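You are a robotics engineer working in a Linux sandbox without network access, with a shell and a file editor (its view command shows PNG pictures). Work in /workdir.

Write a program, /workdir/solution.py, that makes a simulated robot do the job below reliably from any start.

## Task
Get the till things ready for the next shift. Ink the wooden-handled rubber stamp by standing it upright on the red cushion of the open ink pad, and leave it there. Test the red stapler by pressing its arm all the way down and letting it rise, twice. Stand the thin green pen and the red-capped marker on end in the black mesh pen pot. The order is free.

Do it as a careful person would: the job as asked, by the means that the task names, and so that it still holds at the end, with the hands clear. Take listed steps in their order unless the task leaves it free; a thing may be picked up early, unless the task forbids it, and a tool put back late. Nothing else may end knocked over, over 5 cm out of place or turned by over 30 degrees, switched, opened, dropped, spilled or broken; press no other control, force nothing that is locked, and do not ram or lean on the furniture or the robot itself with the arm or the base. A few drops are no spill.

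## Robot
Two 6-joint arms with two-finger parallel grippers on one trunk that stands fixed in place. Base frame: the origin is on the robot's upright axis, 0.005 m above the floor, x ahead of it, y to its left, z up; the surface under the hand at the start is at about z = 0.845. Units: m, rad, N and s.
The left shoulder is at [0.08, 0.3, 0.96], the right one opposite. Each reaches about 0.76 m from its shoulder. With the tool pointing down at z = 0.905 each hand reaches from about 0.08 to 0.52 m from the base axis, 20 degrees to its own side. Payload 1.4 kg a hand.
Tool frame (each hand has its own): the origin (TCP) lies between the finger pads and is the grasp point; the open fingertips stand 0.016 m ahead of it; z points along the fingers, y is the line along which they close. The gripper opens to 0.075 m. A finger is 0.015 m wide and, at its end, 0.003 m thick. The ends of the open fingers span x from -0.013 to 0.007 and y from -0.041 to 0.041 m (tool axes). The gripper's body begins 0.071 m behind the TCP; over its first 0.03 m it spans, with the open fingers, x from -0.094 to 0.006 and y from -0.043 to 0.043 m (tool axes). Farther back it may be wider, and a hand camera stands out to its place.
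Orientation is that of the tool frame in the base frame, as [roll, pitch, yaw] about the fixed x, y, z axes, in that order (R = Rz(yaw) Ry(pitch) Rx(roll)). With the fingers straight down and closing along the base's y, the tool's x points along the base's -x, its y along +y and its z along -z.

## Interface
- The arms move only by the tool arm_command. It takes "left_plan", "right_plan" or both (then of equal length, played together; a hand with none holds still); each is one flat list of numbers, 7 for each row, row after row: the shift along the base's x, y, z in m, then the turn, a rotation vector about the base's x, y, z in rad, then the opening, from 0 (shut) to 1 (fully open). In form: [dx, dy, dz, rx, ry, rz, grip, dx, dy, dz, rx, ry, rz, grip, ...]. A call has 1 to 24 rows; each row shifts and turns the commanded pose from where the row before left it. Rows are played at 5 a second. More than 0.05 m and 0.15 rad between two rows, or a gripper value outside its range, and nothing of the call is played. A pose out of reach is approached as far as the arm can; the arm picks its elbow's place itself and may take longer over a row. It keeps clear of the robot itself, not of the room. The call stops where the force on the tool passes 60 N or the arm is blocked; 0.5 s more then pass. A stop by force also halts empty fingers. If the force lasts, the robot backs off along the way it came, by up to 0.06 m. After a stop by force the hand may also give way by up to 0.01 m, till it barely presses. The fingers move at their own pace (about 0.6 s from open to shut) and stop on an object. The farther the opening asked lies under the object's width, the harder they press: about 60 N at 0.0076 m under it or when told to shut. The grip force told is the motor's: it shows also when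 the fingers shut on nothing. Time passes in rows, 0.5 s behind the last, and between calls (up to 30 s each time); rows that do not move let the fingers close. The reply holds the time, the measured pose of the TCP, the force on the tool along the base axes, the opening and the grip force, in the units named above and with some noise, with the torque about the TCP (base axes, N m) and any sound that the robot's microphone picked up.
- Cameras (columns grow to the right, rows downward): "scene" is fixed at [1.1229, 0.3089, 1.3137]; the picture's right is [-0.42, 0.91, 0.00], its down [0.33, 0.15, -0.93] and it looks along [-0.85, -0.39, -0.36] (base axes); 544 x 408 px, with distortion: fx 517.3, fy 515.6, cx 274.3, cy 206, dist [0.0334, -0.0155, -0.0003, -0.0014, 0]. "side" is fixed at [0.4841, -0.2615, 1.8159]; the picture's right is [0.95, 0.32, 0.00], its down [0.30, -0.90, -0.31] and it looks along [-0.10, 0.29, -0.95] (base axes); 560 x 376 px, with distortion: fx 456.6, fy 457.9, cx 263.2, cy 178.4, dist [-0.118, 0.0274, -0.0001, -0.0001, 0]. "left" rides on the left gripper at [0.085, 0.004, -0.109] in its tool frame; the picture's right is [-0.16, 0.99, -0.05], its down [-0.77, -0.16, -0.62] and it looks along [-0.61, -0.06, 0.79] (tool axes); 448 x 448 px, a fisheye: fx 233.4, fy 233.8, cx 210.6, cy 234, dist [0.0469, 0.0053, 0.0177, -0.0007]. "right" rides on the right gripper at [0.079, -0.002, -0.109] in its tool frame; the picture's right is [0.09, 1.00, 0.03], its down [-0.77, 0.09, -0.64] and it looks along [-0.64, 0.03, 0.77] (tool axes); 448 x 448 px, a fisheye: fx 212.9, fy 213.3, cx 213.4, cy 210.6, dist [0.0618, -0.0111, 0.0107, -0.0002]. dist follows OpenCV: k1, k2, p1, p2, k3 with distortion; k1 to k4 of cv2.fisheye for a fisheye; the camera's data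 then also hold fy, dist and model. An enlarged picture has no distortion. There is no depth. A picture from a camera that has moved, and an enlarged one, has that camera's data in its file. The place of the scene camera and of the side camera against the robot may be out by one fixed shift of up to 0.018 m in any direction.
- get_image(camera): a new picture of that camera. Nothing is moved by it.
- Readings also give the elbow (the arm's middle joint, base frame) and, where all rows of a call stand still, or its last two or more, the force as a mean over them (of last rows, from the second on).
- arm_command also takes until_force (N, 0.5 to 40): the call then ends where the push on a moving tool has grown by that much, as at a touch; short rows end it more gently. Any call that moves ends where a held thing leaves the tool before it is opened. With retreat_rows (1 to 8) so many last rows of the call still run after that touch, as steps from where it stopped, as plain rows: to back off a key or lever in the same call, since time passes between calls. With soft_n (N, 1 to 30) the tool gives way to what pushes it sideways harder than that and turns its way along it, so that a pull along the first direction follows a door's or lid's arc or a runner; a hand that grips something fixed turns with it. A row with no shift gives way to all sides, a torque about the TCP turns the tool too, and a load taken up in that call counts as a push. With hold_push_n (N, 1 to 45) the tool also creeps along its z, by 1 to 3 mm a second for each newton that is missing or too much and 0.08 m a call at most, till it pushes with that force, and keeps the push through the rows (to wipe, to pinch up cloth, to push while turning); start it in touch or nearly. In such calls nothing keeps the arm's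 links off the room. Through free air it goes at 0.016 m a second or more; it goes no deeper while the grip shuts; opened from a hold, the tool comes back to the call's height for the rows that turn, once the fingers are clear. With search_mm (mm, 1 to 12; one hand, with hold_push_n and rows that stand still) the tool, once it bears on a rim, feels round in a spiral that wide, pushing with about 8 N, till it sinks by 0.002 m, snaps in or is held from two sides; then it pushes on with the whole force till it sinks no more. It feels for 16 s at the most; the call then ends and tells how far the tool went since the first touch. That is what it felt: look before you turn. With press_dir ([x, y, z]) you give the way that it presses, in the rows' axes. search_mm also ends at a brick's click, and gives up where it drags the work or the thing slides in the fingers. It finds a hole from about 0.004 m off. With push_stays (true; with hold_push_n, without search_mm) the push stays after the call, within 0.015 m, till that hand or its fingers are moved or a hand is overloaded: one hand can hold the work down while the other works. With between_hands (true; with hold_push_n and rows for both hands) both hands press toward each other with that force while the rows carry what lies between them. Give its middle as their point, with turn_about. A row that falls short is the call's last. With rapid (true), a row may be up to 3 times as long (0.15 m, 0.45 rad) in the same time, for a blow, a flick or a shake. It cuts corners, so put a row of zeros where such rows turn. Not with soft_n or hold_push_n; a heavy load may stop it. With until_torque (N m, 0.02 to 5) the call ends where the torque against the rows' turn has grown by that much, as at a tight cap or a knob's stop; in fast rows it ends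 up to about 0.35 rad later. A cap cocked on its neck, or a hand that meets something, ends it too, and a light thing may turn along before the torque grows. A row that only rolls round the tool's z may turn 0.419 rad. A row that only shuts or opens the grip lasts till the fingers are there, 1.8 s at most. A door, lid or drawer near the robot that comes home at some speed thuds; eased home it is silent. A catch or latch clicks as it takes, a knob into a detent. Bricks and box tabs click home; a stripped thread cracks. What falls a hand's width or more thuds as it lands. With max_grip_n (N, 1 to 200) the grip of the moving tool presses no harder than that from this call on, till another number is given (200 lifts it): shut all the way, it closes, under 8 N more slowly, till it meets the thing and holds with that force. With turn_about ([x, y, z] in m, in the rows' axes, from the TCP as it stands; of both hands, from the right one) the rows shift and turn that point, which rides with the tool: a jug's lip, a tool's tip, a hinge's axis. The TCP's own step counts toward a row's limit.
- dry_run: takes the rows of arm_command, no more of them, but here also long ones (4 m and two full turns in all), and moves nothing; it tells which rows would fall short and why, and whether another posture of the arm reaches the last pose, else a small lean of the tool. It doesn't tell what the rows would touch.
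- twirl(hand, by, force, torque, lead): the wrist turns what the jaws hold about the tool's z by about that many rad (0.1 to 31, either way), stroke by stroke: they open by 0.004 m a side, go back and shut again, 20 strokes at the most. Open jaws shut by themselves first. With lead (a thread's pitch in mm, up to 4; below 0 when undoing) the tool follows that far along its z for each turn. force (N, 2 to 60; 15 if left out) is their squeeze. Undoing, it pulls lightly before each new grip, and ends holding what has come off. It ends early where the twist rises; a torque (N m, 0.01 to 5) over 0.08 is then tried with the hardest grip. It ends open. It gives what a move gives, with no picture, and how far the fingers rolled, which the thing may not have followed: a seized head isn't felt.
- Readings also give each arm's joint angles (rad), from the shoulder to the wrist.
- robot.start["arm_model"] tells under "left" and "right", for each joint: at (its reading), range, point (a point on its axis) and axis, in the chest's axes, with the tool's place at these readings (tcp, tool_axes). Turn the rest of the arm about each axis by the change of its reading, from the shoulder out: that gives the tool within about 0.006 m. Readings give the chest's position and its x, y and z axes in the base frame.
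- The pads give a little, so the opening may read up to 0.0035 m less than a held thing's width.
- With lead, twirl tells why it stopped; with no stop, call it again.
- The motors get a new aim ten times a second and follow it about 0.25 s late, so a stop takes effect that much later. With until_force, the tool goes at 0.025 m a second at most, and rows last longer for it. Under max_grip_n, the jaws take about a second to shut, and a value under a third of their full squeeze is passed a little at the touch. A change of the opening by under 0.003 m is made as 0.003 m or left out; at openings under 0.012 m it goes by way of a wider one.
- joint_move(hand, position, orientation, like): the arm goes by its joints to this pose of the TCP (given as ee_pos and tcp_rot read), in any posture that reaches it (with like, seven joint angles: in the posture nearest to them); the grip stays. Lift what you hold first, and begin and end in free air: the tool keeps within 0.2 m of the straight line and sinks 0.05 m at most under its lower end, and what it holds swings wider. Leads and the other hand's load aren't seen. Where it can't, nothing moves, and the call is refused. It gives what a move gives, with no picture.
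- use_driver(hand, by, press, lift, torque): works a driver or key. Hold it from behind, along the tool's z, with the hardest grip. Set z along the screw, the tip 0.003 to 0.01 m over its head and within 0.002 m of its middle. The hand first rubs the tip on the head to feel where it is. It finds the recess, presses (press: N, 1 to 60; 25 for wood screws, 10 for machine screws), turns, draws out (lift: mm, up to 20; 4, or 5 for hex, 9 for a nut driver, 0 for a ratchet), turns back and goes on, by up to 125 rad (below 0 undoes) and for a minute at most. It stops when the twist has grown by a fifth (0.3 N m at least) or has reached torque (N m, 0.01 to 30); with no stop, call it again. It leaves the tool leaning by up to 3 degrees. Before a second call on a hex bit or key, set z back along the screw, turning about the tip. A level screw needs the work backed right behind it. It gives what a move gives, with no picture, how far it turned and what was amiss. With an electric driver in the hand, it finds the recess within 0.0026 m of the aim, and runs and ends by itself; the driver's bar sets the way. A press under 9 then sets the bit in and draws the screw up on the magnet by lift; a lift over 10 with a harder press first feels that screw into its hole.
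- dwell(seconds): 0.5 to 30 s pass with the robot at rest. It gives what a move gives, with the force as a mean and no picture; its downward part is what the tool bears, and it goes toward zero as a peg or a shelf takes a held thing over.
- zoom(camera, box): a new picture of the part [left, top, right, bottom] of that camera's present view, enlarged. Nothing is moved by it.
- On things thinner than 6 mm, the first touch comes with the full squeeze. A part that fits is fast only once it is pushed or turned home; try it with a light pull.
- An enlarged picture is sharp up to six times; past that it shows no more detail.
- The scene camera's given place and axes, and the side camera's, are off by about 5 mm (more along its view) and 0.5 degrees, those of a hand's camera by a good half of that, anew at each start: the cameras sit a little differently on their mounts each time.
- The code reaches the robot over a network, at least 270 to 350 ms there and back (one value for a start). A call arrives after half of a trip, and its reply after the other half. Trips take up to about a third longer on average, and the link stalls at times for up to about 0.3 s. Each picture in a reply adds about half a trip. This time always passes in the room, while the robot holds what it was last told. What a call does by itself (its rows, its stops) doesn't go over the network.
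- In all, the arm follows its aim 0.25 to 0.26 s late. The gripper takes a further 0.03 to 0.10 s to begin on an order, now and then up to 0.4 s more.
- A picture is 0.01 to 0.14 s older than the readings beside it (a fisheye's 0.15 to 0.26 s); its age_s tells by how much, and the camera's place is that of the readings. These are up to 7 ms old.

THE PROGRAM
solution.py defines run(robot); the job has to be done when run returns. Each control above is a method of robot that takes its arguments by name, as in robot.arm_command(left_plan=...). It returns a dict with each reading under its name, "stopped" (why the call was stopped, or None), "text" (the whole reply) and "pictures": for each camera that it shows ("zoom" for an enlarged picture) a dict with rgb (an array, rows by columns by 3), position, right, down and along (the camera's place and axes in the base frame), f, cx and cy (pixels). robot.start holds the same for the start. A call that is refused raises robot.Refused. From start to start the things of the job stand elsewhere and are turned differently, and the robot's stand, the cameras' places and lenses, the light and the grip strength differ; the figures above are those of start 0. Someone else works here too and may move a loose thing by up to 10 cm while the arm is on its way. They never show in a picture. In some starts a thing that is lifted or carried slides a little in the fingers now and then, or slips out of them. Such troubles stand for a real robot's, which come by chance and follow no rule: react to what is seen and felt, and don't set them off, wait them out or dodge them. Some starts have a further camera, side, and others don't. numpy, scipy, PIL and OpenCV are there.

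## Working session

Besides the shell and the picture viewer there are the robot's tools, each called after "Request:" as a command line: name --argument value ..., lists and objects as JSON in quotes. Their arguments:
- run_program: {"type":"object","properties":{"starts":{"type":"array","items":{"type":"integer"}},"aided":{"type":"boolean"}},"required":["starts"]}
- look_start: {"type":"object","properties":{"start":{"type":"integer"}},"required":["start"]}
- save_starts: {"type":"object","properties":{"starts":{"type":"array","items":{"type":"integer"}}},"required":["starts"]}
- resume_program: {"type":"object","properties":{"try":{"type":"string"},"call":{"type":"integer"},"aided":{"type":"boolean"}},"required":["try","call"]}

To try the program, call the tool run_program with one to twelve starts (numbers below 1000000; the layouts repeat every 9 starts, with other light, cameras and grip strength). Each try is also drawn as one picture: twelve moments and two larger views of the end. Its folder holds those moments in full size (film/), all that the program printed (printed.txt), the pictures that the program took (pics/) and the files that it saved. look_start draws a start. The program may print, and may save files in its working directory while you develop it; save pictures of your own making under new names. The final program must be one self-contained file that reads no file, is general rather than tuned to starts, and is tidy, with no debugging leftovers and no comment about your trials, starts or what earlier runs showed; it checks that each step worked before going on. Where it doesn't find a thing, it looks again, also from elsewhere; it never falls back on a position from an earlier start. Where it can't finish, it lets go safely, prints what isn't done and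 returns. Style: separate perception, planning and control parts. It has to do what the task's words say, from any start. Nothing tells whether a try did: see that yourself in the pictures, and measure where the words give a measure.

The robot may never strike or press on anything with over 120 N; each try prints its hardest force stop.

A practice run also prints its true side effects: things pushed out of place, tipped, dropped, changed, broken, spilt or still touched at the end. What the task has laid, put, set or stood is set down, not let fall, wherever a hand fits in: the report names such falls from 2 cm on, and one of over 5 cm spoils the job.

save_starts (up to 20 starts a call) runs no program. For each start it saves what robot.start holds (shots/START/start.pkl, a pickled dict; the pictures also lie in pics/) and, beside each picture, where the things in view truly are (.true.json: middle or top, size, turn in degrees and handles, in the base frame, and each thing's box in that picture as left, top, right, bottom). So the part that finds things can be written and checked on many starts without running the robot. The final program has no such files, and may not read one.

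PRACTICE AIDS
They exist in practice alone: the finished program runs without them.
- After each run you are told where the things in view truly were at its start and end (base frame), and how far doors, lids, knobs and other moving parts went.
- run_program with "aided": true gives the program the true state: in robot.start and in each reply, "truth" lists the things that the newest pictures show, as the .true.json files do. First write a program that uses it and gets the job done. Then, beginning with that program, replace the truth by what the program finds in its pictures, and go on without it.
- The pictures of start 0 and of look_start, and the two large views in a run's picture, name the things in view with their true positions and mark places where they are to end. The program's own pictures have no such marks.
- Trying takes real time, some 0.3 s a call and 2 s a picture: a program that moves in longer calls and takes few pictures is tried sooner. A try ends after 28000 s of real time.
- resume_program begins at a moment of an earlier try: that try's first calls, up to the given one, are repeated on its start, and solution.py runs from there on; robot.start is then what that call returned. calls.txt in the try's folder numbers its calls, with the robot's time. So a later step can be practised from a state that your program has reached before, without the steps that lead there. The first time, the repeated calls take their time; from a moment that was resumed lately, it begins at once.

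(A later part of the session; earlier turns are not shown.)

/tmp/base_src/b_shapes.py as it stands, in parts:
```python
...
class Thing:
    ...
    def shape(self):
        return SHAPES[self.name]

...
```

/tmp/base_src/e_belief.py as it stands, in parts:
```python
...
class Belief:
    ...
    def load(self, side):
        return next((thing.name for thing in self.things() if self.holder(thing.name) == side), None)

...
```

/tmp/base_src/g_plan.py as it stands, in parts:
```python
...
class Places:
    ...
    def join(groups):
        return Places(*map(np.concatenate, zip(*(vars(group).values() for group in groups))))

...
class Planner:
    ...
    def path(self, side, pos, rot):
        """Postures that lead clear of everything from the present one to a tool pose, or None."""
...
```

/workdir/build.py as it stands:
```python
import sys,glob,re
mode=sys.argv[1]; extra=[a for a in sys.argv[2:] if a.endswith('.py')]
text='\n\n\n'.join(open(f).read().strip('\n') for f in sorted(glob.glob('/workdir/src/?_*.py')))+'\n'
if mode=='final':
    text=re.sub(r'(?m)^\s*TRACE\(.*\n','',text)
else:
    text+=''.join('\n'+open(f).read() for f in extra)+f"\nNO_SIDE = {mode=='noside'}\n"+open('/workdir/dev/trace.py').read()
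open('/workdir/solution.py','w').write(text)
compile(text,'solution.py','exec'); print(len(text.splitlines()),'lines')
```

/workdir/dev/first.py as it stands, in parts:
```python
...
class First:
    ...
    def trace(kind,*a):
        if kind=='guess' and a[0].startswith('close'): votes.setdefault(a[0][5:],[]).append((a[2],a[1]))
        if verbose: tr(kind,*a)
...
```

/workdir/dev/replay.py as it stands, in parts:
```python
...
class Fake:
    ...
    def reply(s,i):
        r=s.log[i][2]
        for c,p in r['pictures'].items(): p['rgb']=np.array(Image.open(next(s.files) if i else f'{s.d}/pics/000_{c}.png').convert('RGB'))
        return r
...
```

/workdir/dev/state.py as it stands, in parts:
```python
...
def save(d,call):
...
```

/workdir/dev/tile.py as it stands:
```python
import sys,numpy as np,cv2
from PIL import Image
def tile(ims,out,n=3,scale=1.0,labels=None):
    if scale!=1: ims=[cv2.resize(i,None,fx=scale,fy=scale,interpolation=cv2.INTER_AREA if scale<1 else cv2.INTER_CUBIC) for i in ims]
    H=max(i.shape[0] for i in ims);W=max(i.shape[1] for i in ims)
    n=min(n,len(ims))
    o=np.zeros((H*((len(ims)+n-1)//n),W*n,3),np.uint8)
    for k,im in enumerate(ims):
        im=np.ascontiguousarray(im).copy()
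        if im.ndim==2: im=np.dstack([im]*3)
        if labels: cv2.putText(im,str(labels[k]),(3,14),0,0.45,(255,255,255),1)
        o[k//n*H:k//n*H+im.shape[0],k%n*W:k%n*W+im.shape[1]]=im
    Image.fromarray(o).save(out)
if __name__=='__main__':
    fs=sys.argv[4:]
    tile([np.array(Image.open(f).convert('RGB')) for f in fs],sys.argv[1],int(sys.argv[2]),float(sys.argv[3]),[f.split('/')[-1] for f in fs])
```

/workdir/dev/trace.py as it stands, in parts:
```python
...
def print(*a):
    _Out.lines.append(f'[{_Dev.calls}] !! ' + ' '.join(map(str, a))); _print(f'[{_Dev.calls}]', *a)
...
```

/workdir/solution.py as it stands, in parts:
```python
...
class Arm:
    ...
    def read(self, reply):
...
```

Request:
run_program --starts '[304,303,301]' --aided true

```text
start 304: the program crashed; ended at 0 s after 1 calls; force stops 0; side effects: none; picture: runs/031_start304/film.png
truly, at the start (base frame, m): rubber stamp middle [0.665, 0.028, 0.899], turned -105.0 degrees; ink pad top [0.569, 0.185, 0.874], turned -72.0 degrees; pen middle [0.519, -0.059, 0.865], turned -92.0 degrees; pen pot middle [0.665, -0.194, 0.908], turned -81.0 degrees; stapler arm middle [0.473, 0.056, 0.9], turned to -0.0 degrees (shut 0.0, open 9.0); marker pen middle [0.526, -0.182, 0.869], turned -5.0 degrees; ink pad middle [0.604, 0.196, 0.868], turned -72.0 degrees; stapler middle [0.472, 0.055, 0.875], turned 62.0 degrees; front blue clip middle [0.524, -0.507, 0.915], turned to 160.0 degrees (shut 0.0, open 160.0); stapled receipt bundle middle [0.652, -0.479, 0.875], turned -112.0 degrees; clear plastic box middle [0.629, -0.543, 0.901], turned -109.0 degrees; back blue clip middle [0.735, -0.579, 0.915], turned to 160.0 degrees (shut 0.0, open 160.0)
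truly, at the end (base frame, m): rubber stamp middle [0.665, 0.028, 0.899], turned -105.0 degrees; ink pad top [0.569, 0.185, 0.874], turned -72.0 degrees; pen middle [0.519, -0.059, 0.865], turned -92.0 degrees; pen pot middle [0.665, -0.194, 0.908], turned -81.0 degrees; stapler arm middle [0.473, 0.056, 0.9], turned to -0.0 degrees (shut 0.0, open 9.0); marker pen middle [0.526, -0.182, 0.869], turned -5.0 degrees; ink pad middle [0.604, 0.196, 0.868], turned -72.0 degrees; stapler middle [0.472, 0.055, 0.875], turned 62.0 degrees; front blue clip middle [0.524, -0.507, 0.915], turned to 160.0 degrees (shut 0.0, open 160.0); stapled receipt bundle middle [0.652, -0.479, 0.875], turned -112.0 degrees; clear plastic box middle [0.629, -0.543, 0.901], turned -109.0 degrees; back blue clip middle [0.735, -0.579, 0.915], turned to 160.0 degrees (shut 0.0, open 160.0)
truly, parts that move: stapler arm turns from 0 (shut) to 9 (open) degrees: -0 at the start, -0 to -0 on the way, -0 at the end; front blue clip turns from 0 (shut) to 160 (open) degrees: 160 at the start, 160 to 160 on the way, 160 at the end; back blue clip turns from 0 (shut) to 160 (open) degrees: 160 at the start, 160 to 160 on the way, 160 at the end
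[1] cpu 0 calls 1 robot time 0.0
Traceback (most recent call last):
  File "solution.py", line 1972, in run
    try: _run(_Recorder(robot))
         ~~~~^^^^^^^^^^^^^^^^^^
  File "solution.py", line 2002, in _run
    self.take_stock(); self.attempt("stapler")
    ~~~~~~~~~~~~~~~^^
  File "solution.py", line 1964, in call
    reply = getattr(self._robot, name)(**kw)
Refused: no such method

start 303: the program crashed; ended at 0 s after 1 calls; force stops 0; side effects: none; picture: runs/031_start303/film.png
truly, at the start (base frame, m): rubber stamp middle [0.677, 0.038, 0.882], turned -76.0 degrees; ink pad top [0.577, 0.198, 0.857], turned -105.0 degrees; pen middle [0.51, -0.029, 0.848], turned -106.0 degrees; pen pot middle [0.673, -0.171, 0.894], turned -80.0 degrees; stapler arm middle [0.504, 0.09, 0.886], turned to -0.0 degrees (shut 0.0, open 9.0); marker pen middle [0.515, -0.161, 0.852], turned 4.0 degrees; stapled receipt bundle middle [0.532, -0.454, 0.858], turned -91.0 degrees; front blue clip middle [0.422, -0.525, 0.898], turned to 160.0 degrees (shut 0.0, open 160.0); ink pad middle [0.612, 0.189, 0.851], turned -105.0 degrees; stapler middle [0.502, 0.09, 0.86], turned -1.0 degrees; clear plastic box middle [0.534, -0.521, 0.884], turned -88.0 degrees; back blue clip middle [0.645, -0.516, 0.898], turned to 160.0 degrees (shut 0.0, open 160.0)
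truly, at the end (base frame, m): rubber stamp middle [0.677, 0.038, 0.882], turned -76.0 degrees; ink pad top [0.577, 0.198, 0.857], turned -105.0 degrees; pen middle [0.51, -0.029, 0.848], turned -106.0 degrees; pen pot middle [0.673, -0.171, 0.894], turned -80.0 degrees; stapler arm middle [0.504, 0.09, 0.886], turned to -0.0 degrees (shut 0.0, open 9.0); marker pen middle [0.515, -0.161, 0.852], turned 4.0 degrees; stapled receipt bundle middle [0.532, -0.454, 0.858], turned -91.0 degrees; front blue clip middle [0.422, -0.525, 0.898], turned to 160.0 degrees (shut 0.0, open 160.0); ink pad middle [0.612, 0.189, 0.851], turned -105.0 degrees; stapler middle [0.502, 0.09, 0.86], turned -1.0 degrees; clear plastic box middle [0.534, -0.521, 0.884], turned -88.0 degrees; back blue clip middle [0.645, -0.516, 0.898], turned to 160.0 degrees (shut 0.0, open 160.0)
truly, parts that move: stapler arm turns from 0 (shut) to 9 (open) degrees: -0 at the start, -0 to -0 on the way, -0 at the end; front blue clip turns from 0 (shut) to 160 (open) degrees: 160 at the start, 160 to 160 on the way, 160 at the end; back blue clip turns from 0 (shut) to 160 (open) degrees: 160 at the start, 160 to 160 on the way, 160 at the end
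[1] cpu 0 calls 1 robot time 0.0
Traceback (most recent call last):
  File "solution.py", line 1972, in run
    try: _run(_Recorder(robot))
         ~~~~^^^^^^^^^^^^^^^^^^
  File "solution.py", line 2002, in _run
    self.take_stock(); self.attempt("stapler")
    ~~~~~~~~~~~~~~~^^
  File "solution.py", line 1964, in call
    reply = getattr(self._robot, name)(**kw)
Refused: no such method

start 301: the program crashed; ended at 0 s after 1 calls; force stops 0; side effects: none; picture: runs/031_start301/film.png
truly, at the start (base frame, m): rubber stamp middle [0.594, -0.117, 0.889], turned -110.0 degrees; ink pad top [0.529, 0.058, 0.864], turned -81.0 degrees; pen middle [0.445, -0.161, 0.855], turned -85.0 degrees; pen pot middle [0.595, -0.313, 0.9], turned -86.0 degrees; stapler arm middle [0.463, -0.038, 0.888], turned to -0.0 degrees (shut 0.0, open 9.0); marker pen middle [0.424, -0.303, 0.859], turned 5.0 degrees; stapler middle [0.461, -0.038, 0.865], turned -22.0 degrees; ink pad middle [0.565, 0.063, 0.858], turned -81.0 degrees; stapled receipt bundle middle [0.443, -0.6, 0.865], turned -129.0 degrees; front blue clip middle [0.312, -0.589, 0.905], turned to 160.0 degrees (shut 0.0, open 160.0); voucher card middle [0.734, -0.197, 0.85], turned -109.0 degrees; clear plastic box middle [0.403, -0.654, 0.891], turned -126.0 degrees; back blue clip middle [0.494, -0.719, 0.905], turned to 160.0 degrees (shut 0.0, open 160.0); place mat middle [0.804, 0.44, 0.851], its own corners [[0.67, 0.681, 0.852], [0.637, 0.24, 0.852], [0.932, 0.206, 0.852], [0.965, 0.647, 0.854]], 100% lying open; binder clip middle [0.804, -0.113, 0.858], turned -110.0 degrees
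truly, at the end (base frame, m): rubber stamp middle [0.594, -0.117, 0.889], turned -110.0 degrees; ink pad top [0.529, 0.058, 0.864], turned -81.0 degrees; pen middle [0.445, -0.161, 0.855], turned -85.0 degrees; pen pot middle [0.595, -0.313, 0.9], turned -86.0 degrees; stapler arm middle [0.463, -0.038, 0.888], turned to -0.0 degrees (shut 0.0, open 9.0); marker pen middle [0.424, -0.303, 0.859], turned 5.0 degrees; stapler middle [0.461, -0.038, 0.865], turned -22.0 degrees; ink pad middle [0.565, 0.063, 0.858], turned -81.0 degrees; stapled receipt bundle middle [0.443, -0.6, 0.865], turned -129.0 degrees; front blue clip middle [0.312, -0.589, 0.905], turned to 160.0 degrees (shut 0.0, open 160.0); voucher card middle [0.734, -0.197, 0.85], turned -109.0 degrees; clear plastic box middle [0.403, -0.654, 0.891], turned -126.0 degrees; back blue clip middle [0.494, -0.719, 0.905], turned to 160.0 degrees (shut 0.0, open 160.0); place mat middle [0.804, 0.44, 0.851], its own corners [[0.67, 0.681, 0.852], [0.637, 0.24, 0.852], [0.932, 0.206, 0.852], [0.965, 0.647, 0.854]], 100% lying open; binder clip middle [0.804, -0.113, 0.858], turned -110.0 degrees
truly, parts that move: stapler arm turns from 0 (shut) to 9 (open) degrees: -0 at the start, -0 to -0 on the way, -0 at the end; front blue clip turns from 0 (shut) to 160 (open) degrees: 160 at the start, 160 to 160 on the way, 160 at the end; back blue clip turns from 0 (shut) to 160 (open) degrees: 160 at the start, 160 to 160 on the way, 160 at the end
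[1] cpu 0 calls 1 robot time 0.0
Traceback (most recent call last):
  File "solution.py", line 1972, in run
    try: _run(_Recorder(robot))
         ~~~~^^^^^^^^^^^^^^^^^^
  File "solution.py", line 2002, in _run
    self.take_stock(); self.attempt("stapler")
    ~~~~~~~~~~~~~~~^^
  File "solution.py", line 1964, in call
    reply = getattr(self._robot, name)(**kw)
Refused: no such method
```

```bash
cd /workdir && python build.py final
```

```text
1885 lines
```

```bash
cd /workdir && python - <<'EOF'
s=open('runs/031_start304/solution.py').read()
s=s.replace('def _run(self):','def _probe(self):').replace('Job.run = _run','Job.run = _probe')
open('solution.py','w').write(s)
EOF
```

```text
(no output)
```

Request:
run_program --starts '[304,303,301]' --aided true

```text
start 304: the program ran to its end; ended at 211 s after 130 calls; force stops 0; side effects: stapler arm is still touched; picture: runs/032_start304/film.png
truly, at the start (base frame, m): rubber stamp middle [0.665, 0.028, 0.899], turned -105.0 degrees; ink pad top [0.569, 0.185, 0.874], turned -72.0 degrees; pen middle [0.519, -0.059, 0.865], turned -92.0 degrees; pen pot middle [0.665, -0.194, 0.908], turned -81.0 degrees; stapler arm middle [0.473, 0.056, 0.9], turned to -0.0 degrees (shut 0.0, open 9.0); marker pen middle [0.526, -0.182, 0.869], turned -5.0 degrees; ink pad middle [0.604, 0.196, 0.868], turned -72.0 degrees; stapler middle [0.472, 0.055, 0.875], turned 62.0 degrees; front blue clip middle [0.524, -0.507, 0.915], turned to 160.0 degrees (shut 0.0, open 160.0); stapled receipt bundle middle [0.652, -0.479, 0.875], turned -112.0 degrees; clear plastic box middle [0.629, -0.543, 0.901], turned -109.0 degrees; back blue clip middle [0.735, -0.579, 0.915], turned to 160.0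 degrees (shut 0.0, open 160.0)
truly, at the end (base frame, m): rubber stamp middle [0.665, 0.028, 0.899], turned -105.0 degrees; ink pad top [0.569, 0.185, 0.874], turned -72.0 degrees; pen middle [0.519, -0.059, 0.865], turned -92.0 degrees; pen pot middle [0.665, -0.194, 0.908], turned -81.0 degrees; stapler arm middle [0.473, 0.056, 0.9], turned to -0.0 degrees (shut 0.0, open 9.0); marker pen middle [0.526, -0.182, 0.869], turned -5.0 degrees; stapler middle [0.472, 0.055, 0.875], turned 62.0 degrees; ink pad middle [0.604, 0.196, 0.868], turned -72.0 degrees; front blue clip middle [0.524, -0.507, 0.915], turned to 160.0 degrees (shut 0.0, open 160.0); stapled receipt bundle middle [0.652, -0.479, 0.875], turned -112.0 degrees; clear plastic box middle [0.629, -0.543, 0.901], turned -109.0 degrees; binder clip middle [0.837, -0.004, 0.869], turned -82.0 degrees; voucher card middle [0.816, -0.086, 0.86], turned -29.0 degrees
truly, parts that move: stapler arm turns from 0 (shut) to 9 (open) degrees: -0 at the start, -0 to 9 on the way, -0 at the end; front blue clip turns from 0 (shut) to 160 (open) degrees: 160 at the start, 160 to 160 on the way, 160 at the end; back blue clip turns from 0 (shut) to 160 (open) degrees: 160 at the start, 160 to 160 on the way, 160 at the end
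[53] left f 50 err [-0.    0.3   0.15  0.14  0.15 -0.04] lead 0.193 0.62 margin 0.37 after [-0.01  0.31  0.15  0.15  0.15 -0.04] 0.193 depth 35.4 F [-6.5, 5.0, 47.8]
[53] left f 52 err [-0.01  0.32  0.16  0.15  0.16 -0.04] lead 0.200 0.65 margin 0.37 STOP stopped in row 1 (left hand): the arm was blocked (hand on something o
[54] Setback in pressing the stapler twice: the stapler's arm did not go all the way down
[90] right f 40 err [-0.    0.24  0.15  0.13  0.17 -0.04] lead 0.176 0.55 margin 0.32 after [ 0.    0.25  0.13  0.14  0.17 -0.04] 0.173 depth 30.7 F [-2.0, -0.8, 39.4]
[90] right f 42 err [ 0.    0.26  0.15  0.14  0.18 -0.04] lead 0.183 0.58 margin 0.32 STOP stopped in row 1 (right hand): the arm was blocked (hand on something 
[91] Setback in pressing the stapler twice: the stapler's arm did not go all the way down
[129] left f 50 err [-0.01  0.3   0.16  0.12 -0.12  0.04] lead 0.189 0.60 margin 0.37 after [-0.01  0.3   0.16  0.13 -0.12  0.04] 0.189 depth 38.0 F [4.8, -4.3, 51.2]
[129] left f 52 err [-0.01  0.31  0.17  0.13 -0.13  0.04] lead 0.196 0.63 margin 0.37 STOP stopped in row 1 (left hand): the arm was blocked (hand on something o
[130] Setback in pressing the stapler twice: the stapler's arm did not go all the way down
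[130] cpu 50 calls 130 robot time 210.9

start 303: the program ran to its end; ended at 221 s after 140 calls; force stops 0; side effects: stapler arm is still touched; picture: runs/032_start303/film.png
truly, at the start (base frame, m): rubber stamp middle [0.677, 0.038, 0.882], turned -76.0 degrees; ink pad top [0.577, 0.198, 0.857], turned -105.0 degrees; pen middle [0.51, -0.029, 0.848], turned -106.0 degrees; pen pot middle [0.673, -0.171, 0.894], turned -80.0 degrees; stapler arm middle [0.504, 0.09, 0.886], turned to -0.0 degrees (shut 0.0, open 9.0); marker pen middle [0.515, -0.161, 0.852], turned 4.0 degrees; stapled receipt bundle middle [0.532, -0.454, 0.858], turned -91.0 degrees; front blue clip middle [0.422, -0.525, 0.898], turned to 160.0 degrees (shut 0.0, open 160.0); ink pad middle [0.612, 0.189, 0.851], turned -105.0 degrees; stapler middle [0.502, 0.09, 0.86], turned -1.0 degrees; clear plastic box middle [0.534, -0.521, 0.884], turned -88.0 degrees; back blue clip middle [0.645, -0.516, 0.898], turned to 160.0 degrees (shut 0.0, open 160.0)
truly, at the end (base frame, m): rubber stamp middle [0.677, 0.038, 0.882], turned -76.0 degrees; ink pad top [0.577, 0.198, 0.857], turned -105.0 degrees; pen middle [0.51, -0.029, 0.848], turned -106.0 degrees; pen pot middle [0.673, -0.171, 0.894], turned -80.0 degrees; stapler arm middle [0.503, 0.089, 0.886], turned to -0.0 degrees (shut 0.0, open 9.0); marker pen middle [0.515, -0.161, 0.852], turned 4.0 degrees; stapler middle [0.501, 0.089, 0.86], turned 0.0 degrees; ink pad middle [0.612, 0.189, 0.851], turned -105.0 degrees; binder clip middle [0.753, 0.032, 0.851], turned -11.0 degrees
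truly, parts that move: stapler arm turns from 0 (shut) to 9 (open) degrees: -0 at the start, -0 to 9 on the way, -0 at the end; front blue clip turns from 0 (shut) to 160 (open) degrees: 160 at the start, 160 to 160 on the way, 160 at the end; back blue clip turns from 0 (shut) to 160 (open) degrees: 160 at the start, 160 to 160 on the way, 160 at the end
[55] left f 54 err [-0.    0.29  0.15 -0.03  0.01 -0.  ] lead 0.162 0.41 margin 0.49 after [-0.    0.29  0.15 -0.03  0.01 -0.  ] 0.162 depth 32.1 F [-4.2, 2.5, 52.0] no stop
[59] Setback in pressing the stapler twice: the stapler's arm did not go all the way down
[102] left f 54 err [-0.    0.28  0.18 -0.04  0.12 -0.02] lead 0.166 0.43 margin 0.48 after [-0.    0.28  0.18 -0.04  0.12 -0.02] 0.165 depth 33.0 F [-11.2, 3.7, 51.6] no stop
[106] Setback in pressing the stapler twice: the stapler's arm did not go all the way down
[139] right f 35 err [-0.01  0.24  0.15  0.27 -0.12  0.06] lead 0.211 0.68 margin 0.38 after [-0.01  0.24  0.13  0.29 -0.12  0.06] 0.205 depth 42.4 F [2.1, 6.0, 33.2]
[139] right f 40 err [-0.01  0.27  0.17  0.31 -0.14  0.07] lead 0.238 0.78 margin 0.36 STOP stopped in row 3 (right hand): the arm was blocked (hand on something 
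[140] Setback in pressing the stapler twice: the stapler's arm did not go all the way down
[140] cpu 44 calls 140 robot time 220.7

start 301: the program ran to its end; ended at 226 s after 148 calls; force stops 0; side effects: none; picture: runs/032_start301/film.png
truly, at the start (base frame, m): rubber stamp middle [0.594, -0.117, 0.889], turned -110.0 degrees; ink pad top [0.529, 0.058, 0.864], turned -81.0 degrees; pen middle [0.445, -0.161, 0.855], turned -85.0 degrees; pen pot middle [0.595, -0.313, 0.9], turned -86.0 degrees; stapler arm middle [0.463, -0.038, 0.888], turned to -0.0 degrees (shut 0.0, open 9.0); marker pen middle [0.424, -0.303, 0.859], turned 5.0 degrees; stapler middle [0.461, -0.038, 0.865], turned -22.0 degrees; ink pad middle [0.565, 0.063, 0.858], turned -81.0 degrees; stapled receipt bundle middle [0.443, -0.6, 0.865], turned -129.0 degrees; front blue clip middle [0.312, -0.589, 0.905], turned to 160.0 degrees (shut 0.0, open 160.0); voucher card middle [0.734, -0.197, 0.85], turned -109.0 degrees; clear plastic box middle [0.403, -0.654, 0.891], turned -126.0 degrees; back blue clip middle [0.494, -0.719, 0.905], turned to 160.0 degrees (shut 0.0, open 160.0); place mat middle [0.804, 0.44, 0.851], its own corners [[0.67, 0.681, 0.852], [0.637, 0.24, 0.852], [0.932, 0.206, 0.852], [0.965, 0.647, 0.854]], 100% lying open; binder clip middle [0.804, -0.113, 0.858], turned -110.0 degrees
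truly, at the end (base frame, m): rubber stamp middle [0.594, -0.117, 0.889], turned -110.0 degrees; ink pad top [0.529, 0.058, 0.864], turned -81.0 degrees; pen middle [0.445, -0.161, 0.855], turned -85.0 degrees; pen pot middle [0.595, -0.313, 0.9], turned -86.0 degrees; stapler arm middle [0.463, -0.038, 0.888], turned to -0.0 degrees (shut 0.0, open 9.0); marker pen middle [0.424, -0.303, 0.859], turned 5.0 degrees; stapler middle [0.462, -0.038, 0.865], turned -22.0 degrees; ink pad middle [0.565, 0.063, 0.858], turned -81.0 degrees; voucher card middle [0.734, -0.197, 0.85], turned -109.0 degrees; binder clip middle [0.804, -0.113, 0.858], turned -110.0 degrees
truly, parts that move: stapler arm turns from 0 (shut) to 9 (open) degrees: -0 at the start, -0 to 9 on the way, -0 at the end; front blue clip turns from 0 (shut) to 160 (open) degrees: 160 at the start, 160 to 160 on the way, 160 at the end; back blue clip turns from 0 (shut) to 160 (open) degrees: 160 at the start, 160 to 160 on the way, 160 at the end
[55] right f 54 err [-0.01  0.3   0.16  0.03  0.18 -0.03] lead 0.179 0.52 margin 0.44 after [-0.01  0.3   0.16  0.03  0.18 -0.03] 0.178 depth 30.6 F [-3.2, -0.8, 54.4] no stop
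[59] Setback in pressing the stapler twice: the stapler's arm did not go all the way down
[101] left f 54 err [-0.    0.32  0.16  0.09 -0.05  0.02] lead 0.193 0.58 margin 0.41 after [-0.    0.32  0.16  0.08 -0.05  0.02] 0.193 depth 34.1 F [1.1, -2.2, 52.1] no stop
[105] Setback in pressing the stapler twice: the stapler's arm did not go all the way down
[144] right f 54 err [-0.01  0.28  0.19  0.01 -0.13  0.04] lead 0.178 0.51 margin 0.45 after [-0.01  0.28  0.19  0.01 -0.13  0.04] 0.177 depth 34.6 F [-6.9, -4.1, 53.2] no stop
[148] Setback in pressing the stapler twice: the stapler's arm did not go all the way down
[148] cpu 46 calls 148 robot time 225.6
```

```bash
cd /workdir && python build.py final; sed -n '/^\[160 /,/^\[182 /p' runs/029_start305/trace.txt | grep -v "step" | cut -c1-170 | head -90
```

```text
1885 lines
[165 t240] down at grasp pen -0.0015
    fit #166 ri marker s0.97 v1.00 z0.8 vote 0.47 size 1.022 
    fit #166 ri pen s0.66 v0.77 z0.3 vote 0.13 size 1.000 
    fit #167 sc pen s0.60 v0.71 z0.2 vote 0.07 size 1.000 
[168 t240] confirm pen 0 0.3235
    fit #166 ri pen s0.67 v0.77 z0.1 vote 0.13 size 1.000 
    fit #167 sc pen s0.58 v0.71 z0.3 vote 0.06 size 1.001 
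[168 t240] confirm pen 1 0.1241
[168 t240] recheck pen 0.0002
[169 t244] gripped pen 0.0094
[169 t244] grasp [-1.168  0.345 -0.005] 0.0834 [1.129 1.218 0.55 ]
    fit #172 ri marker s0.98 v1.00 z0.3 vote 0.48 size 1.022 
    fit #172 ri stapler s0.65 v0.51 z0.9 vote 0.08 size 0.921 
    fit #173 sc pen s0.64 v0.62 z0.9 vote 0.09 size 1.000 
[174 t247] confirm pen 0 0.1778
    fit #173 sc pen s0.59 v0.57 z0.6 vote 0.05 size 1.000 
[174 t247] confirm pen 1 -0.0427
    fit #173 sc pen s0.38 v0.44 z1.7 vote -0.05 size 1.000 
[174 t247] confirm pen 2 -0.2512
[174 t247] load pen True 0.0094 [0.034 0.001 0.011]
[174 t247] path right 0.8642 0 2
    fit #177 ri stapler s0.97 v0.90 z0.7 vote 0.43 size 0.921 
    fit #177 ri marker s0.84 v0.69 z0.7 vote 0.23 size 1.021 
    fit #177 ri stamp s0.88 v0.79 z0.7 vote 0.30 size 0.984 
    fit #177 ri pad s0.94 v0.52 z0.7 vote 0.23 size 0.999 
    fit #178 sc pen s0.23 v0.95 z1.0 vote -0.25 size 1.000 
[179 t257] confirm pen 0 -0.0916
    fit #178 sc pen s0.07 v0.80 z1.5 vote -0.34 size 1.000 
[179 t257] confirm pen 1 -0.3878
    fit #178 sc pen s0.03 v0.99 z2.5 vote -0.47 size 1.000 
[179 t257] confirm pen 2 -0.3787
[179 t257] load pen False 0.0094 [0.034 0.001 0.011]
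[179] !! Setback in standing the pen in the pot: the pen does not show in the fingers
```

```bash
cd /workdir && python - <<'EOF'
import pickle,sys,re,numpy as np,os,glob
shown=False; n=0; A=[]; nothud=0; pre=[]
for d in sorted(glob.glob('runs/01[1-9]_*')+glob.glob('runs/02[0-4]_*')):
    if not os.path.exists(d+'/trace.txt') or not os.path.exists(d+'/log.pkl'): continue
    L=pickle.load(open(d+'/log.pkl','rb')); P=[]
    for l in open(d+'/trace.txt'):
        m=re.match(r'\[(\d+) t\d+\] press (\S+) \[(.*?)\] \[(.*?)\]',l)
        if not m: continue
        i=int(m[1]); f=float(m[2]); dz=-float(m[3].split()[2])
        t=[t for t in L[i][2].get('truth') or [] if t['name']=='stapler arm']
        if not t: continue
        if not shown: print(t[0]); shown=True
        if f==5: P.append([])
        j=t[0].get('joint') or t[0]
        ang=[v for k,v in j.items() if k in('turned_to','at','value','now')]
        if P: P[-1].append((f,dz,ang[0] if ang else None,'thud' in L[i][2]['text']))
    for p in P:
        n+=1
        T=[k for k,x in enumerate(p) if x[3]]
        if not T: nothud+=1
        else: A.append(p[T[0]][2]); pre.append(p[T[0]-1][2])
        if n%8==0 or not T or (T and T[0]<6): print(d[5:],' '.join(f"{dz:.0f}/{a}{'T' if t else ''}" for f,dz,a,t in p))
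print(n,nothud,sorted(A,key=lambda a:a or 0)[:10],sorted(pre,key=lambda a:a or 0)[-10:])
EOF
```

```text
{'name': 'stapler arm', 'centre': [0.41, 0.113, 0.888], 'handles': [[0.382, 0.141, 0.903]], 'moves': 'turns', 'axis': [-0.7, -0.72, 0.0], 'pivot': [0.45, 0.075, 0.872], 'now': -0.0, 'shut_open': [0.0, 9.0]}
013_start15 0/-0.0 2/0.3 4/1.3 8/3.1 14/5.4 20/7.3 28/9.0T 28/9.0 29/9.0
013_start16 1/-0.0 3/0.8 8/2.7 12/4.7 20/6.7 28/8.5T 30/9.0 32/9.0 33/9.0
014_start13 6/-0.0 9/0.5 13/2.4 16/3.7 21/5.5 28/6.7 33/9.0T 34/9.0 35/9.0
014_start14 6/0.3 12/2.6 18/5.6 25/9.0T 26/9.0 31/9.0 32/9.0 32/9.0
014_start14 4/-0.0 9/1.6 16/4.5 22/7.9 26/9.0T 30/9.0 32/9.0 32/9.0
014_start18 0/-0.0 3/0.8 6/2.2 12/4.5 16/6.1 23/7.3 27/9.0T 28/9.0 28/9.0
014_start7 1/-0.0 2/0.3 7/2.5 12/4.5 18/6.4 28/8.5T 30/9.0 32/9.0 32/9.0
014_start7 1/-0.0 3/0.5 9/2.8 14/5.0 21/7.0 30/9.0T 31/9.0 32/9.0
015_start20 2/-0.0 7/2.1 12/4.2 18/6.8 24/9.0T 26/9.0 30/9.0 31/9.0 32/9.0
015_start20 2/0.5 7/3.0 15/6.5 21/9.0T 23/9.0 28/9.0 29/9.0 30/9.0
015_start21 4/-0.0 5/0.3 8/1.3 12/3.1 18/5.1 27/6.7 32/8.6T 34/9.0 34/9.0
015_start25 2/-0.0 4/0.6 6/1.4 11/3.5 18/5.7 27/7.7 31/9.0T 32/9.0 33/9.0
015_start26 4/-0.0 9/1.6 16/5.0 21/7.6 25/9.0T 27/9.0 31/9.0 32/9.0 33/9.0
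015_start26 8/0.1 15/3.7 22/6.8 26/9.0T 29/9.0 33/9.0 34/9.0 35/9.0
019_start41 5/-0.0 7/0.6 11/2.3 14/3.9 19/5.6 26/6.9 30/9.0T 32/9.0 32/9.0
019_start45 1/-0.0 2/0.4 6/2.0 10/3.6 16/5.5 22/6.9 26/8.4 28/9.0T 29/9.0
020_start43 1/-0.0 2/-0.0 7/1.9 11/4.0 17/5.5 25/7.2 30/9.0T 31/9.0 32/9.0
66 0 [8.5, 8.5, 8.5, 8.6, 8.6, 8.7, 8.7, 8.8, 8.8, 8.9] [8.3, 8.3, 8.3, 8.4, 8.4, 8.4, 8.4, 8.5, 8.5, 8.5]
```

```bash
cd /workdir && sed -n 1,200p dev/replay.py | tail -40; sed -n '/^\[179 /,/^\[300 /p' runs/029_start305/trace.txt | grep -v "step\|  fit\|guess" | cut -c1-170 | head -70; timeout 500 python dev/replay.py runs/029_start305 166 179 pen --own | tail -3
```

```text
from PIL import Image
class End(BaseException): pass
class Fake:
    class Refused(Exception): pass
    def __init__(s,d,last=10**6):
        s.d=d; s.log=pickle.load(open(d+'/log.pkl','rb')); s.i=0; s.last=last; s.files=iter(sorted((f for f in glob.glob(d+'/pics/*.png') if '/000_' not in f.split('pics')[-1]),key=lambda f:int(os.path.basename(f).split('_')[0]))); s.start=s.reply(0)
    def reply(s,i):
        r=s.log[i][2]
        for c,p in r['pictures'].items(): p['rgb']=np.array(Image.open(next(s.files) if i else f'{s.d}/pics/000_{c}.png').convert('RGB'))
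        return r
    def __getattr__(s,name):
        def call(**kw):
            s.i+=1
            if s.i>min(s.last,len(s.log)-1): raise End('end')
            if s.log[s.i][0]!=name or s.log[s.i][1].get('camera')!=kw.get('camera'): raise End(f'diverged at {s.i}: {name} vs {s.log[s.i][0]}')
            return s.reply(s.i)
        return call
def space(d=None,extra=()):
    g={'__name__':'sol'}; sys.modules['sol']=type(sys)('sol')
    if d: exec(compile(open(d+'/solution.py').read(),d+'/solution.py','exec'),g)
    else:
        g['NO_SIDE']=False; g['run']=None
        for f in sorted(glob.glob('/workdir/src/?_*.py'))+list(extra)+['/workdir/dev/trace.py']: exec(compile(open(f).read(),f,'exec'),g)
    g['cv2'].setNumThreads(1); g['_Dev'].draw=True
    return g
def show(g,first=0,pat='.',out='/workdir/dev/v/r.png'):
    D=g['_Dev']; keep=[k for k,l in enumerate(D.labels) if int(l.split()[0][1:])>=first and re.search(pat,l)]
    if keep:
        import cv2
        ims=[]
        for k in keep[-42:]:
            im=D.ims[k].copy(); cv2.putText(im,D.labels[k],(2,11),0,0.34,(255,255,255),1); ims.append(im)
        tile(ims,out,7 if len(ims)>12 else 4,1.0 if len(ims)>12 else 1.5)
if __name__=='__main__':
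    a=[x for x in sys.argv[1:] if not x.startswith('--') and not x.endswith('.py')]
    d=a[0]; first=int(a[1]) if len(a)>1 else 0; last=int(a[2]) if len(a)>2 else 10**6
    g=space(d if '--own' in sys.argv else None,[x for x in sys.argv[1:] if x.endswith('.py')])
    try: g['run'](Fake(d,last))
    except End as e: print(e)
    show(g,first,a[3] if len(a)>3 else '.')
[179 t257] confirm pen 0 -0.0916
[179 t257] confirm pen 1 -0.3878
[179 t257] confirm pen 2 -0.3787
[179 t257] load pen False 0.0094 [0.034 0.001 0.011]
[179] !! Setback in standing the pen in the pot: the pen does not show in the fingers
[195 t281] path right 0.8871 0 2
[197 t286] path left 0.4174 0 2
[202 t288] confirm pad 0 1.8253
[202 t288] confirm pad 1 1.5455
[202 t288] confirm stapler 0 2.2921
[202 t288] confirm stapler 1 1.9929
[202 t288] confirm stamp 0 1.8041
[202 t288] confirm stamp 1 1.5679
[202 t288] confirm pot 0 1.8321
[202 t288] confirm pot 1 1.5462
[202 t288] confirm marker 0 1.7506
[202 t288] confirm marker 1 1.5015
[202 t288] confirm pen 0 1.511
[202 t288] confirm pen 1 1.182
[202 t288] path left 0.4174 0 2
[203 t296] path right 0.4241 0 2
[204 t298] plan pen 0.8633 right [0.049 0.    0.01 ] 0.1111 None
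[204 t298] path right 1.2726 0 2
[209 t308] confirm pen 0 1.4122
[209 t308] confirm pen 1 1.1922
[209 t308] recheck pen 0.0013
[210 t312] path right 0.1839 0 2
[214 t314] confirm pen 0 -1.5681
[214 t314] confirm pen 1 0.7242
[214 t314] recheck pen 0.0542
[214] !! Setback in standing the pen in the pot: the pen is no longer where it was
[216 t319] path right 0.9443 0 2
[218 t326] path left 0.4109 0 2
[223 t329] confirm pad 0 1.8246
[223 t329] confirm pad 1 1.522
[223 t329] confirm stapler 0 2.2839
[223 t329] confirm stapler 1 1.9845
[223 t329] confirm stamp 0 1.7882
[223 t329] confirm stamp 1 1.5718
[223 t329] confirm pot 0 1.8333
[223 t329] confirm pot 1 1.5388
[223 t329] confirm marker 0 1.7474
[223 t329] confirm marker 1 1.4988
[223 t329] confirm pen 0 1.4272
[223 t329] confirm pen 1 1.2056
[223 t329] path left 0.428 0 2
[224 t337] path right 0.4427 0 2
[225 t339] plan pen 0.8147 right [0.049 0.    0.01 ] 0.1111 None
[225 t339] path right 1.2191 0 2
[230 t348] confirm pen 0 1.5198
[230 t348] confirm pen 1 1.285
[230 t348] recheck pen 0.0005
[231 t353] path right 0.2006 0 2
[235 t355] confirm pen 0 1.4576
[235 t355] confirm pen 1 1.2061
[235 t355] recheck pen 0.0004
[239 t358] confirm pen 0 1.4403
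[239 t358] confirm pen 1 1.2032
[239 t358] recheck pen 0.0002
[246 t368] down at grasp pen -0.0014
[249 t368] confirm pen 0 1.5234
[249 t368] confirm pen 1 1.2848
[249 t368] recheck pen 0.0005
[250 t372] gripped pen 0.0086
[250 t372] grasp [-1.319 -2.049  0.001] -0.2862 [-1.332  2.437  0.623]
[255 t375] confirm pen 0 1.4705
[255 t375] confirm pen 1 1.196
[255 t375] load pen True 0.0086 [ 0.049 -0.001  0.012]
[255 t375] path right 2.7628 0 4
[260 t388] confirm pen 0 0.8647
[179] Setback in standing the pen in the pot: the pen does not show in the fingers
[180] cpu 73 calls 180 robot time 257.4
end
```

View /workdir/dev/v/r.png

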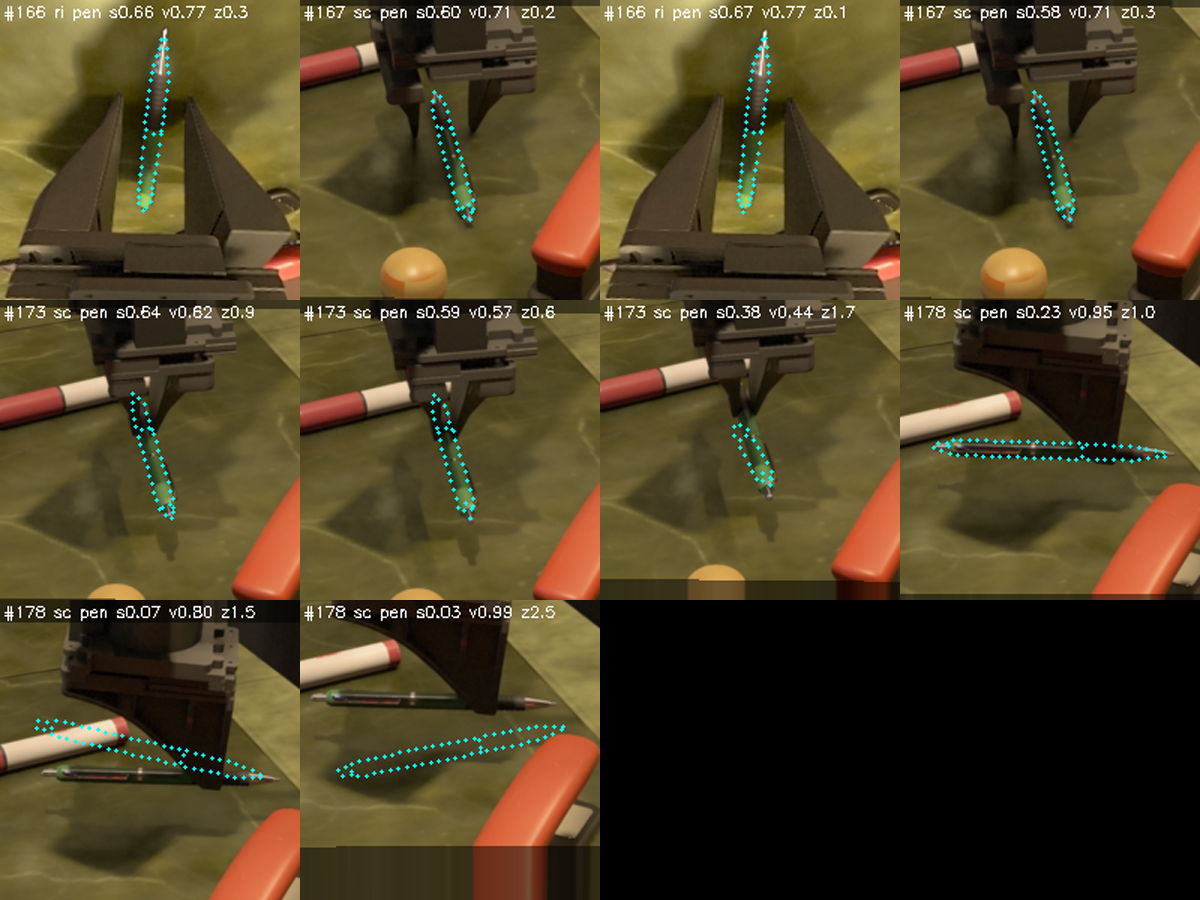

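```bash
cd /workdir && grep "plan pen" runs/029_start305/trace.txt; ls runs/029_start305/pics | grep png | sed -n 1,5p; python - <<'EOF'
import sys; sys.path.insert(0,'/workdir/dev')
from replay import *
f=Fake('runs/029_start305'); ims=[]
for i in range(1,180):
    r=f.reply(i)
    if i in (166,172,177,178,179):
        for c,p in r['pictures'].items(): ims.append(p['rgb'])
import cv2
ims=[cv2.resize(i,(int(i.shape[1]*420/i.shape[0]),420)) for i in ims]
a=np.hstack(ims[:3]); b=np.hstack(ims[3:]); w=max(a.shape[1],b.shape[1])
pad=lambda x:np.pad(x,((0,0),(0,w-x.shape[1]),(0,0)))
Image.fromarray(np.vstack([pad(a),pad(b)])).save('/workdir/dev/v/s.png')
EOF
```

```text
[141 t205] plan pen 2.0159 right [0.035 0.    0.011] 0.0069 stopover
[204 t298] plan pen 0.8633 right [0.049 0.    0.01 ] 0.1111 None
[225 t339] plan pen 0.8147 right [0.049 0.    0.01 ] 0.1111 None
000_left.png
000_right.png
000_scene.png
000_side.png
006_side.png
```

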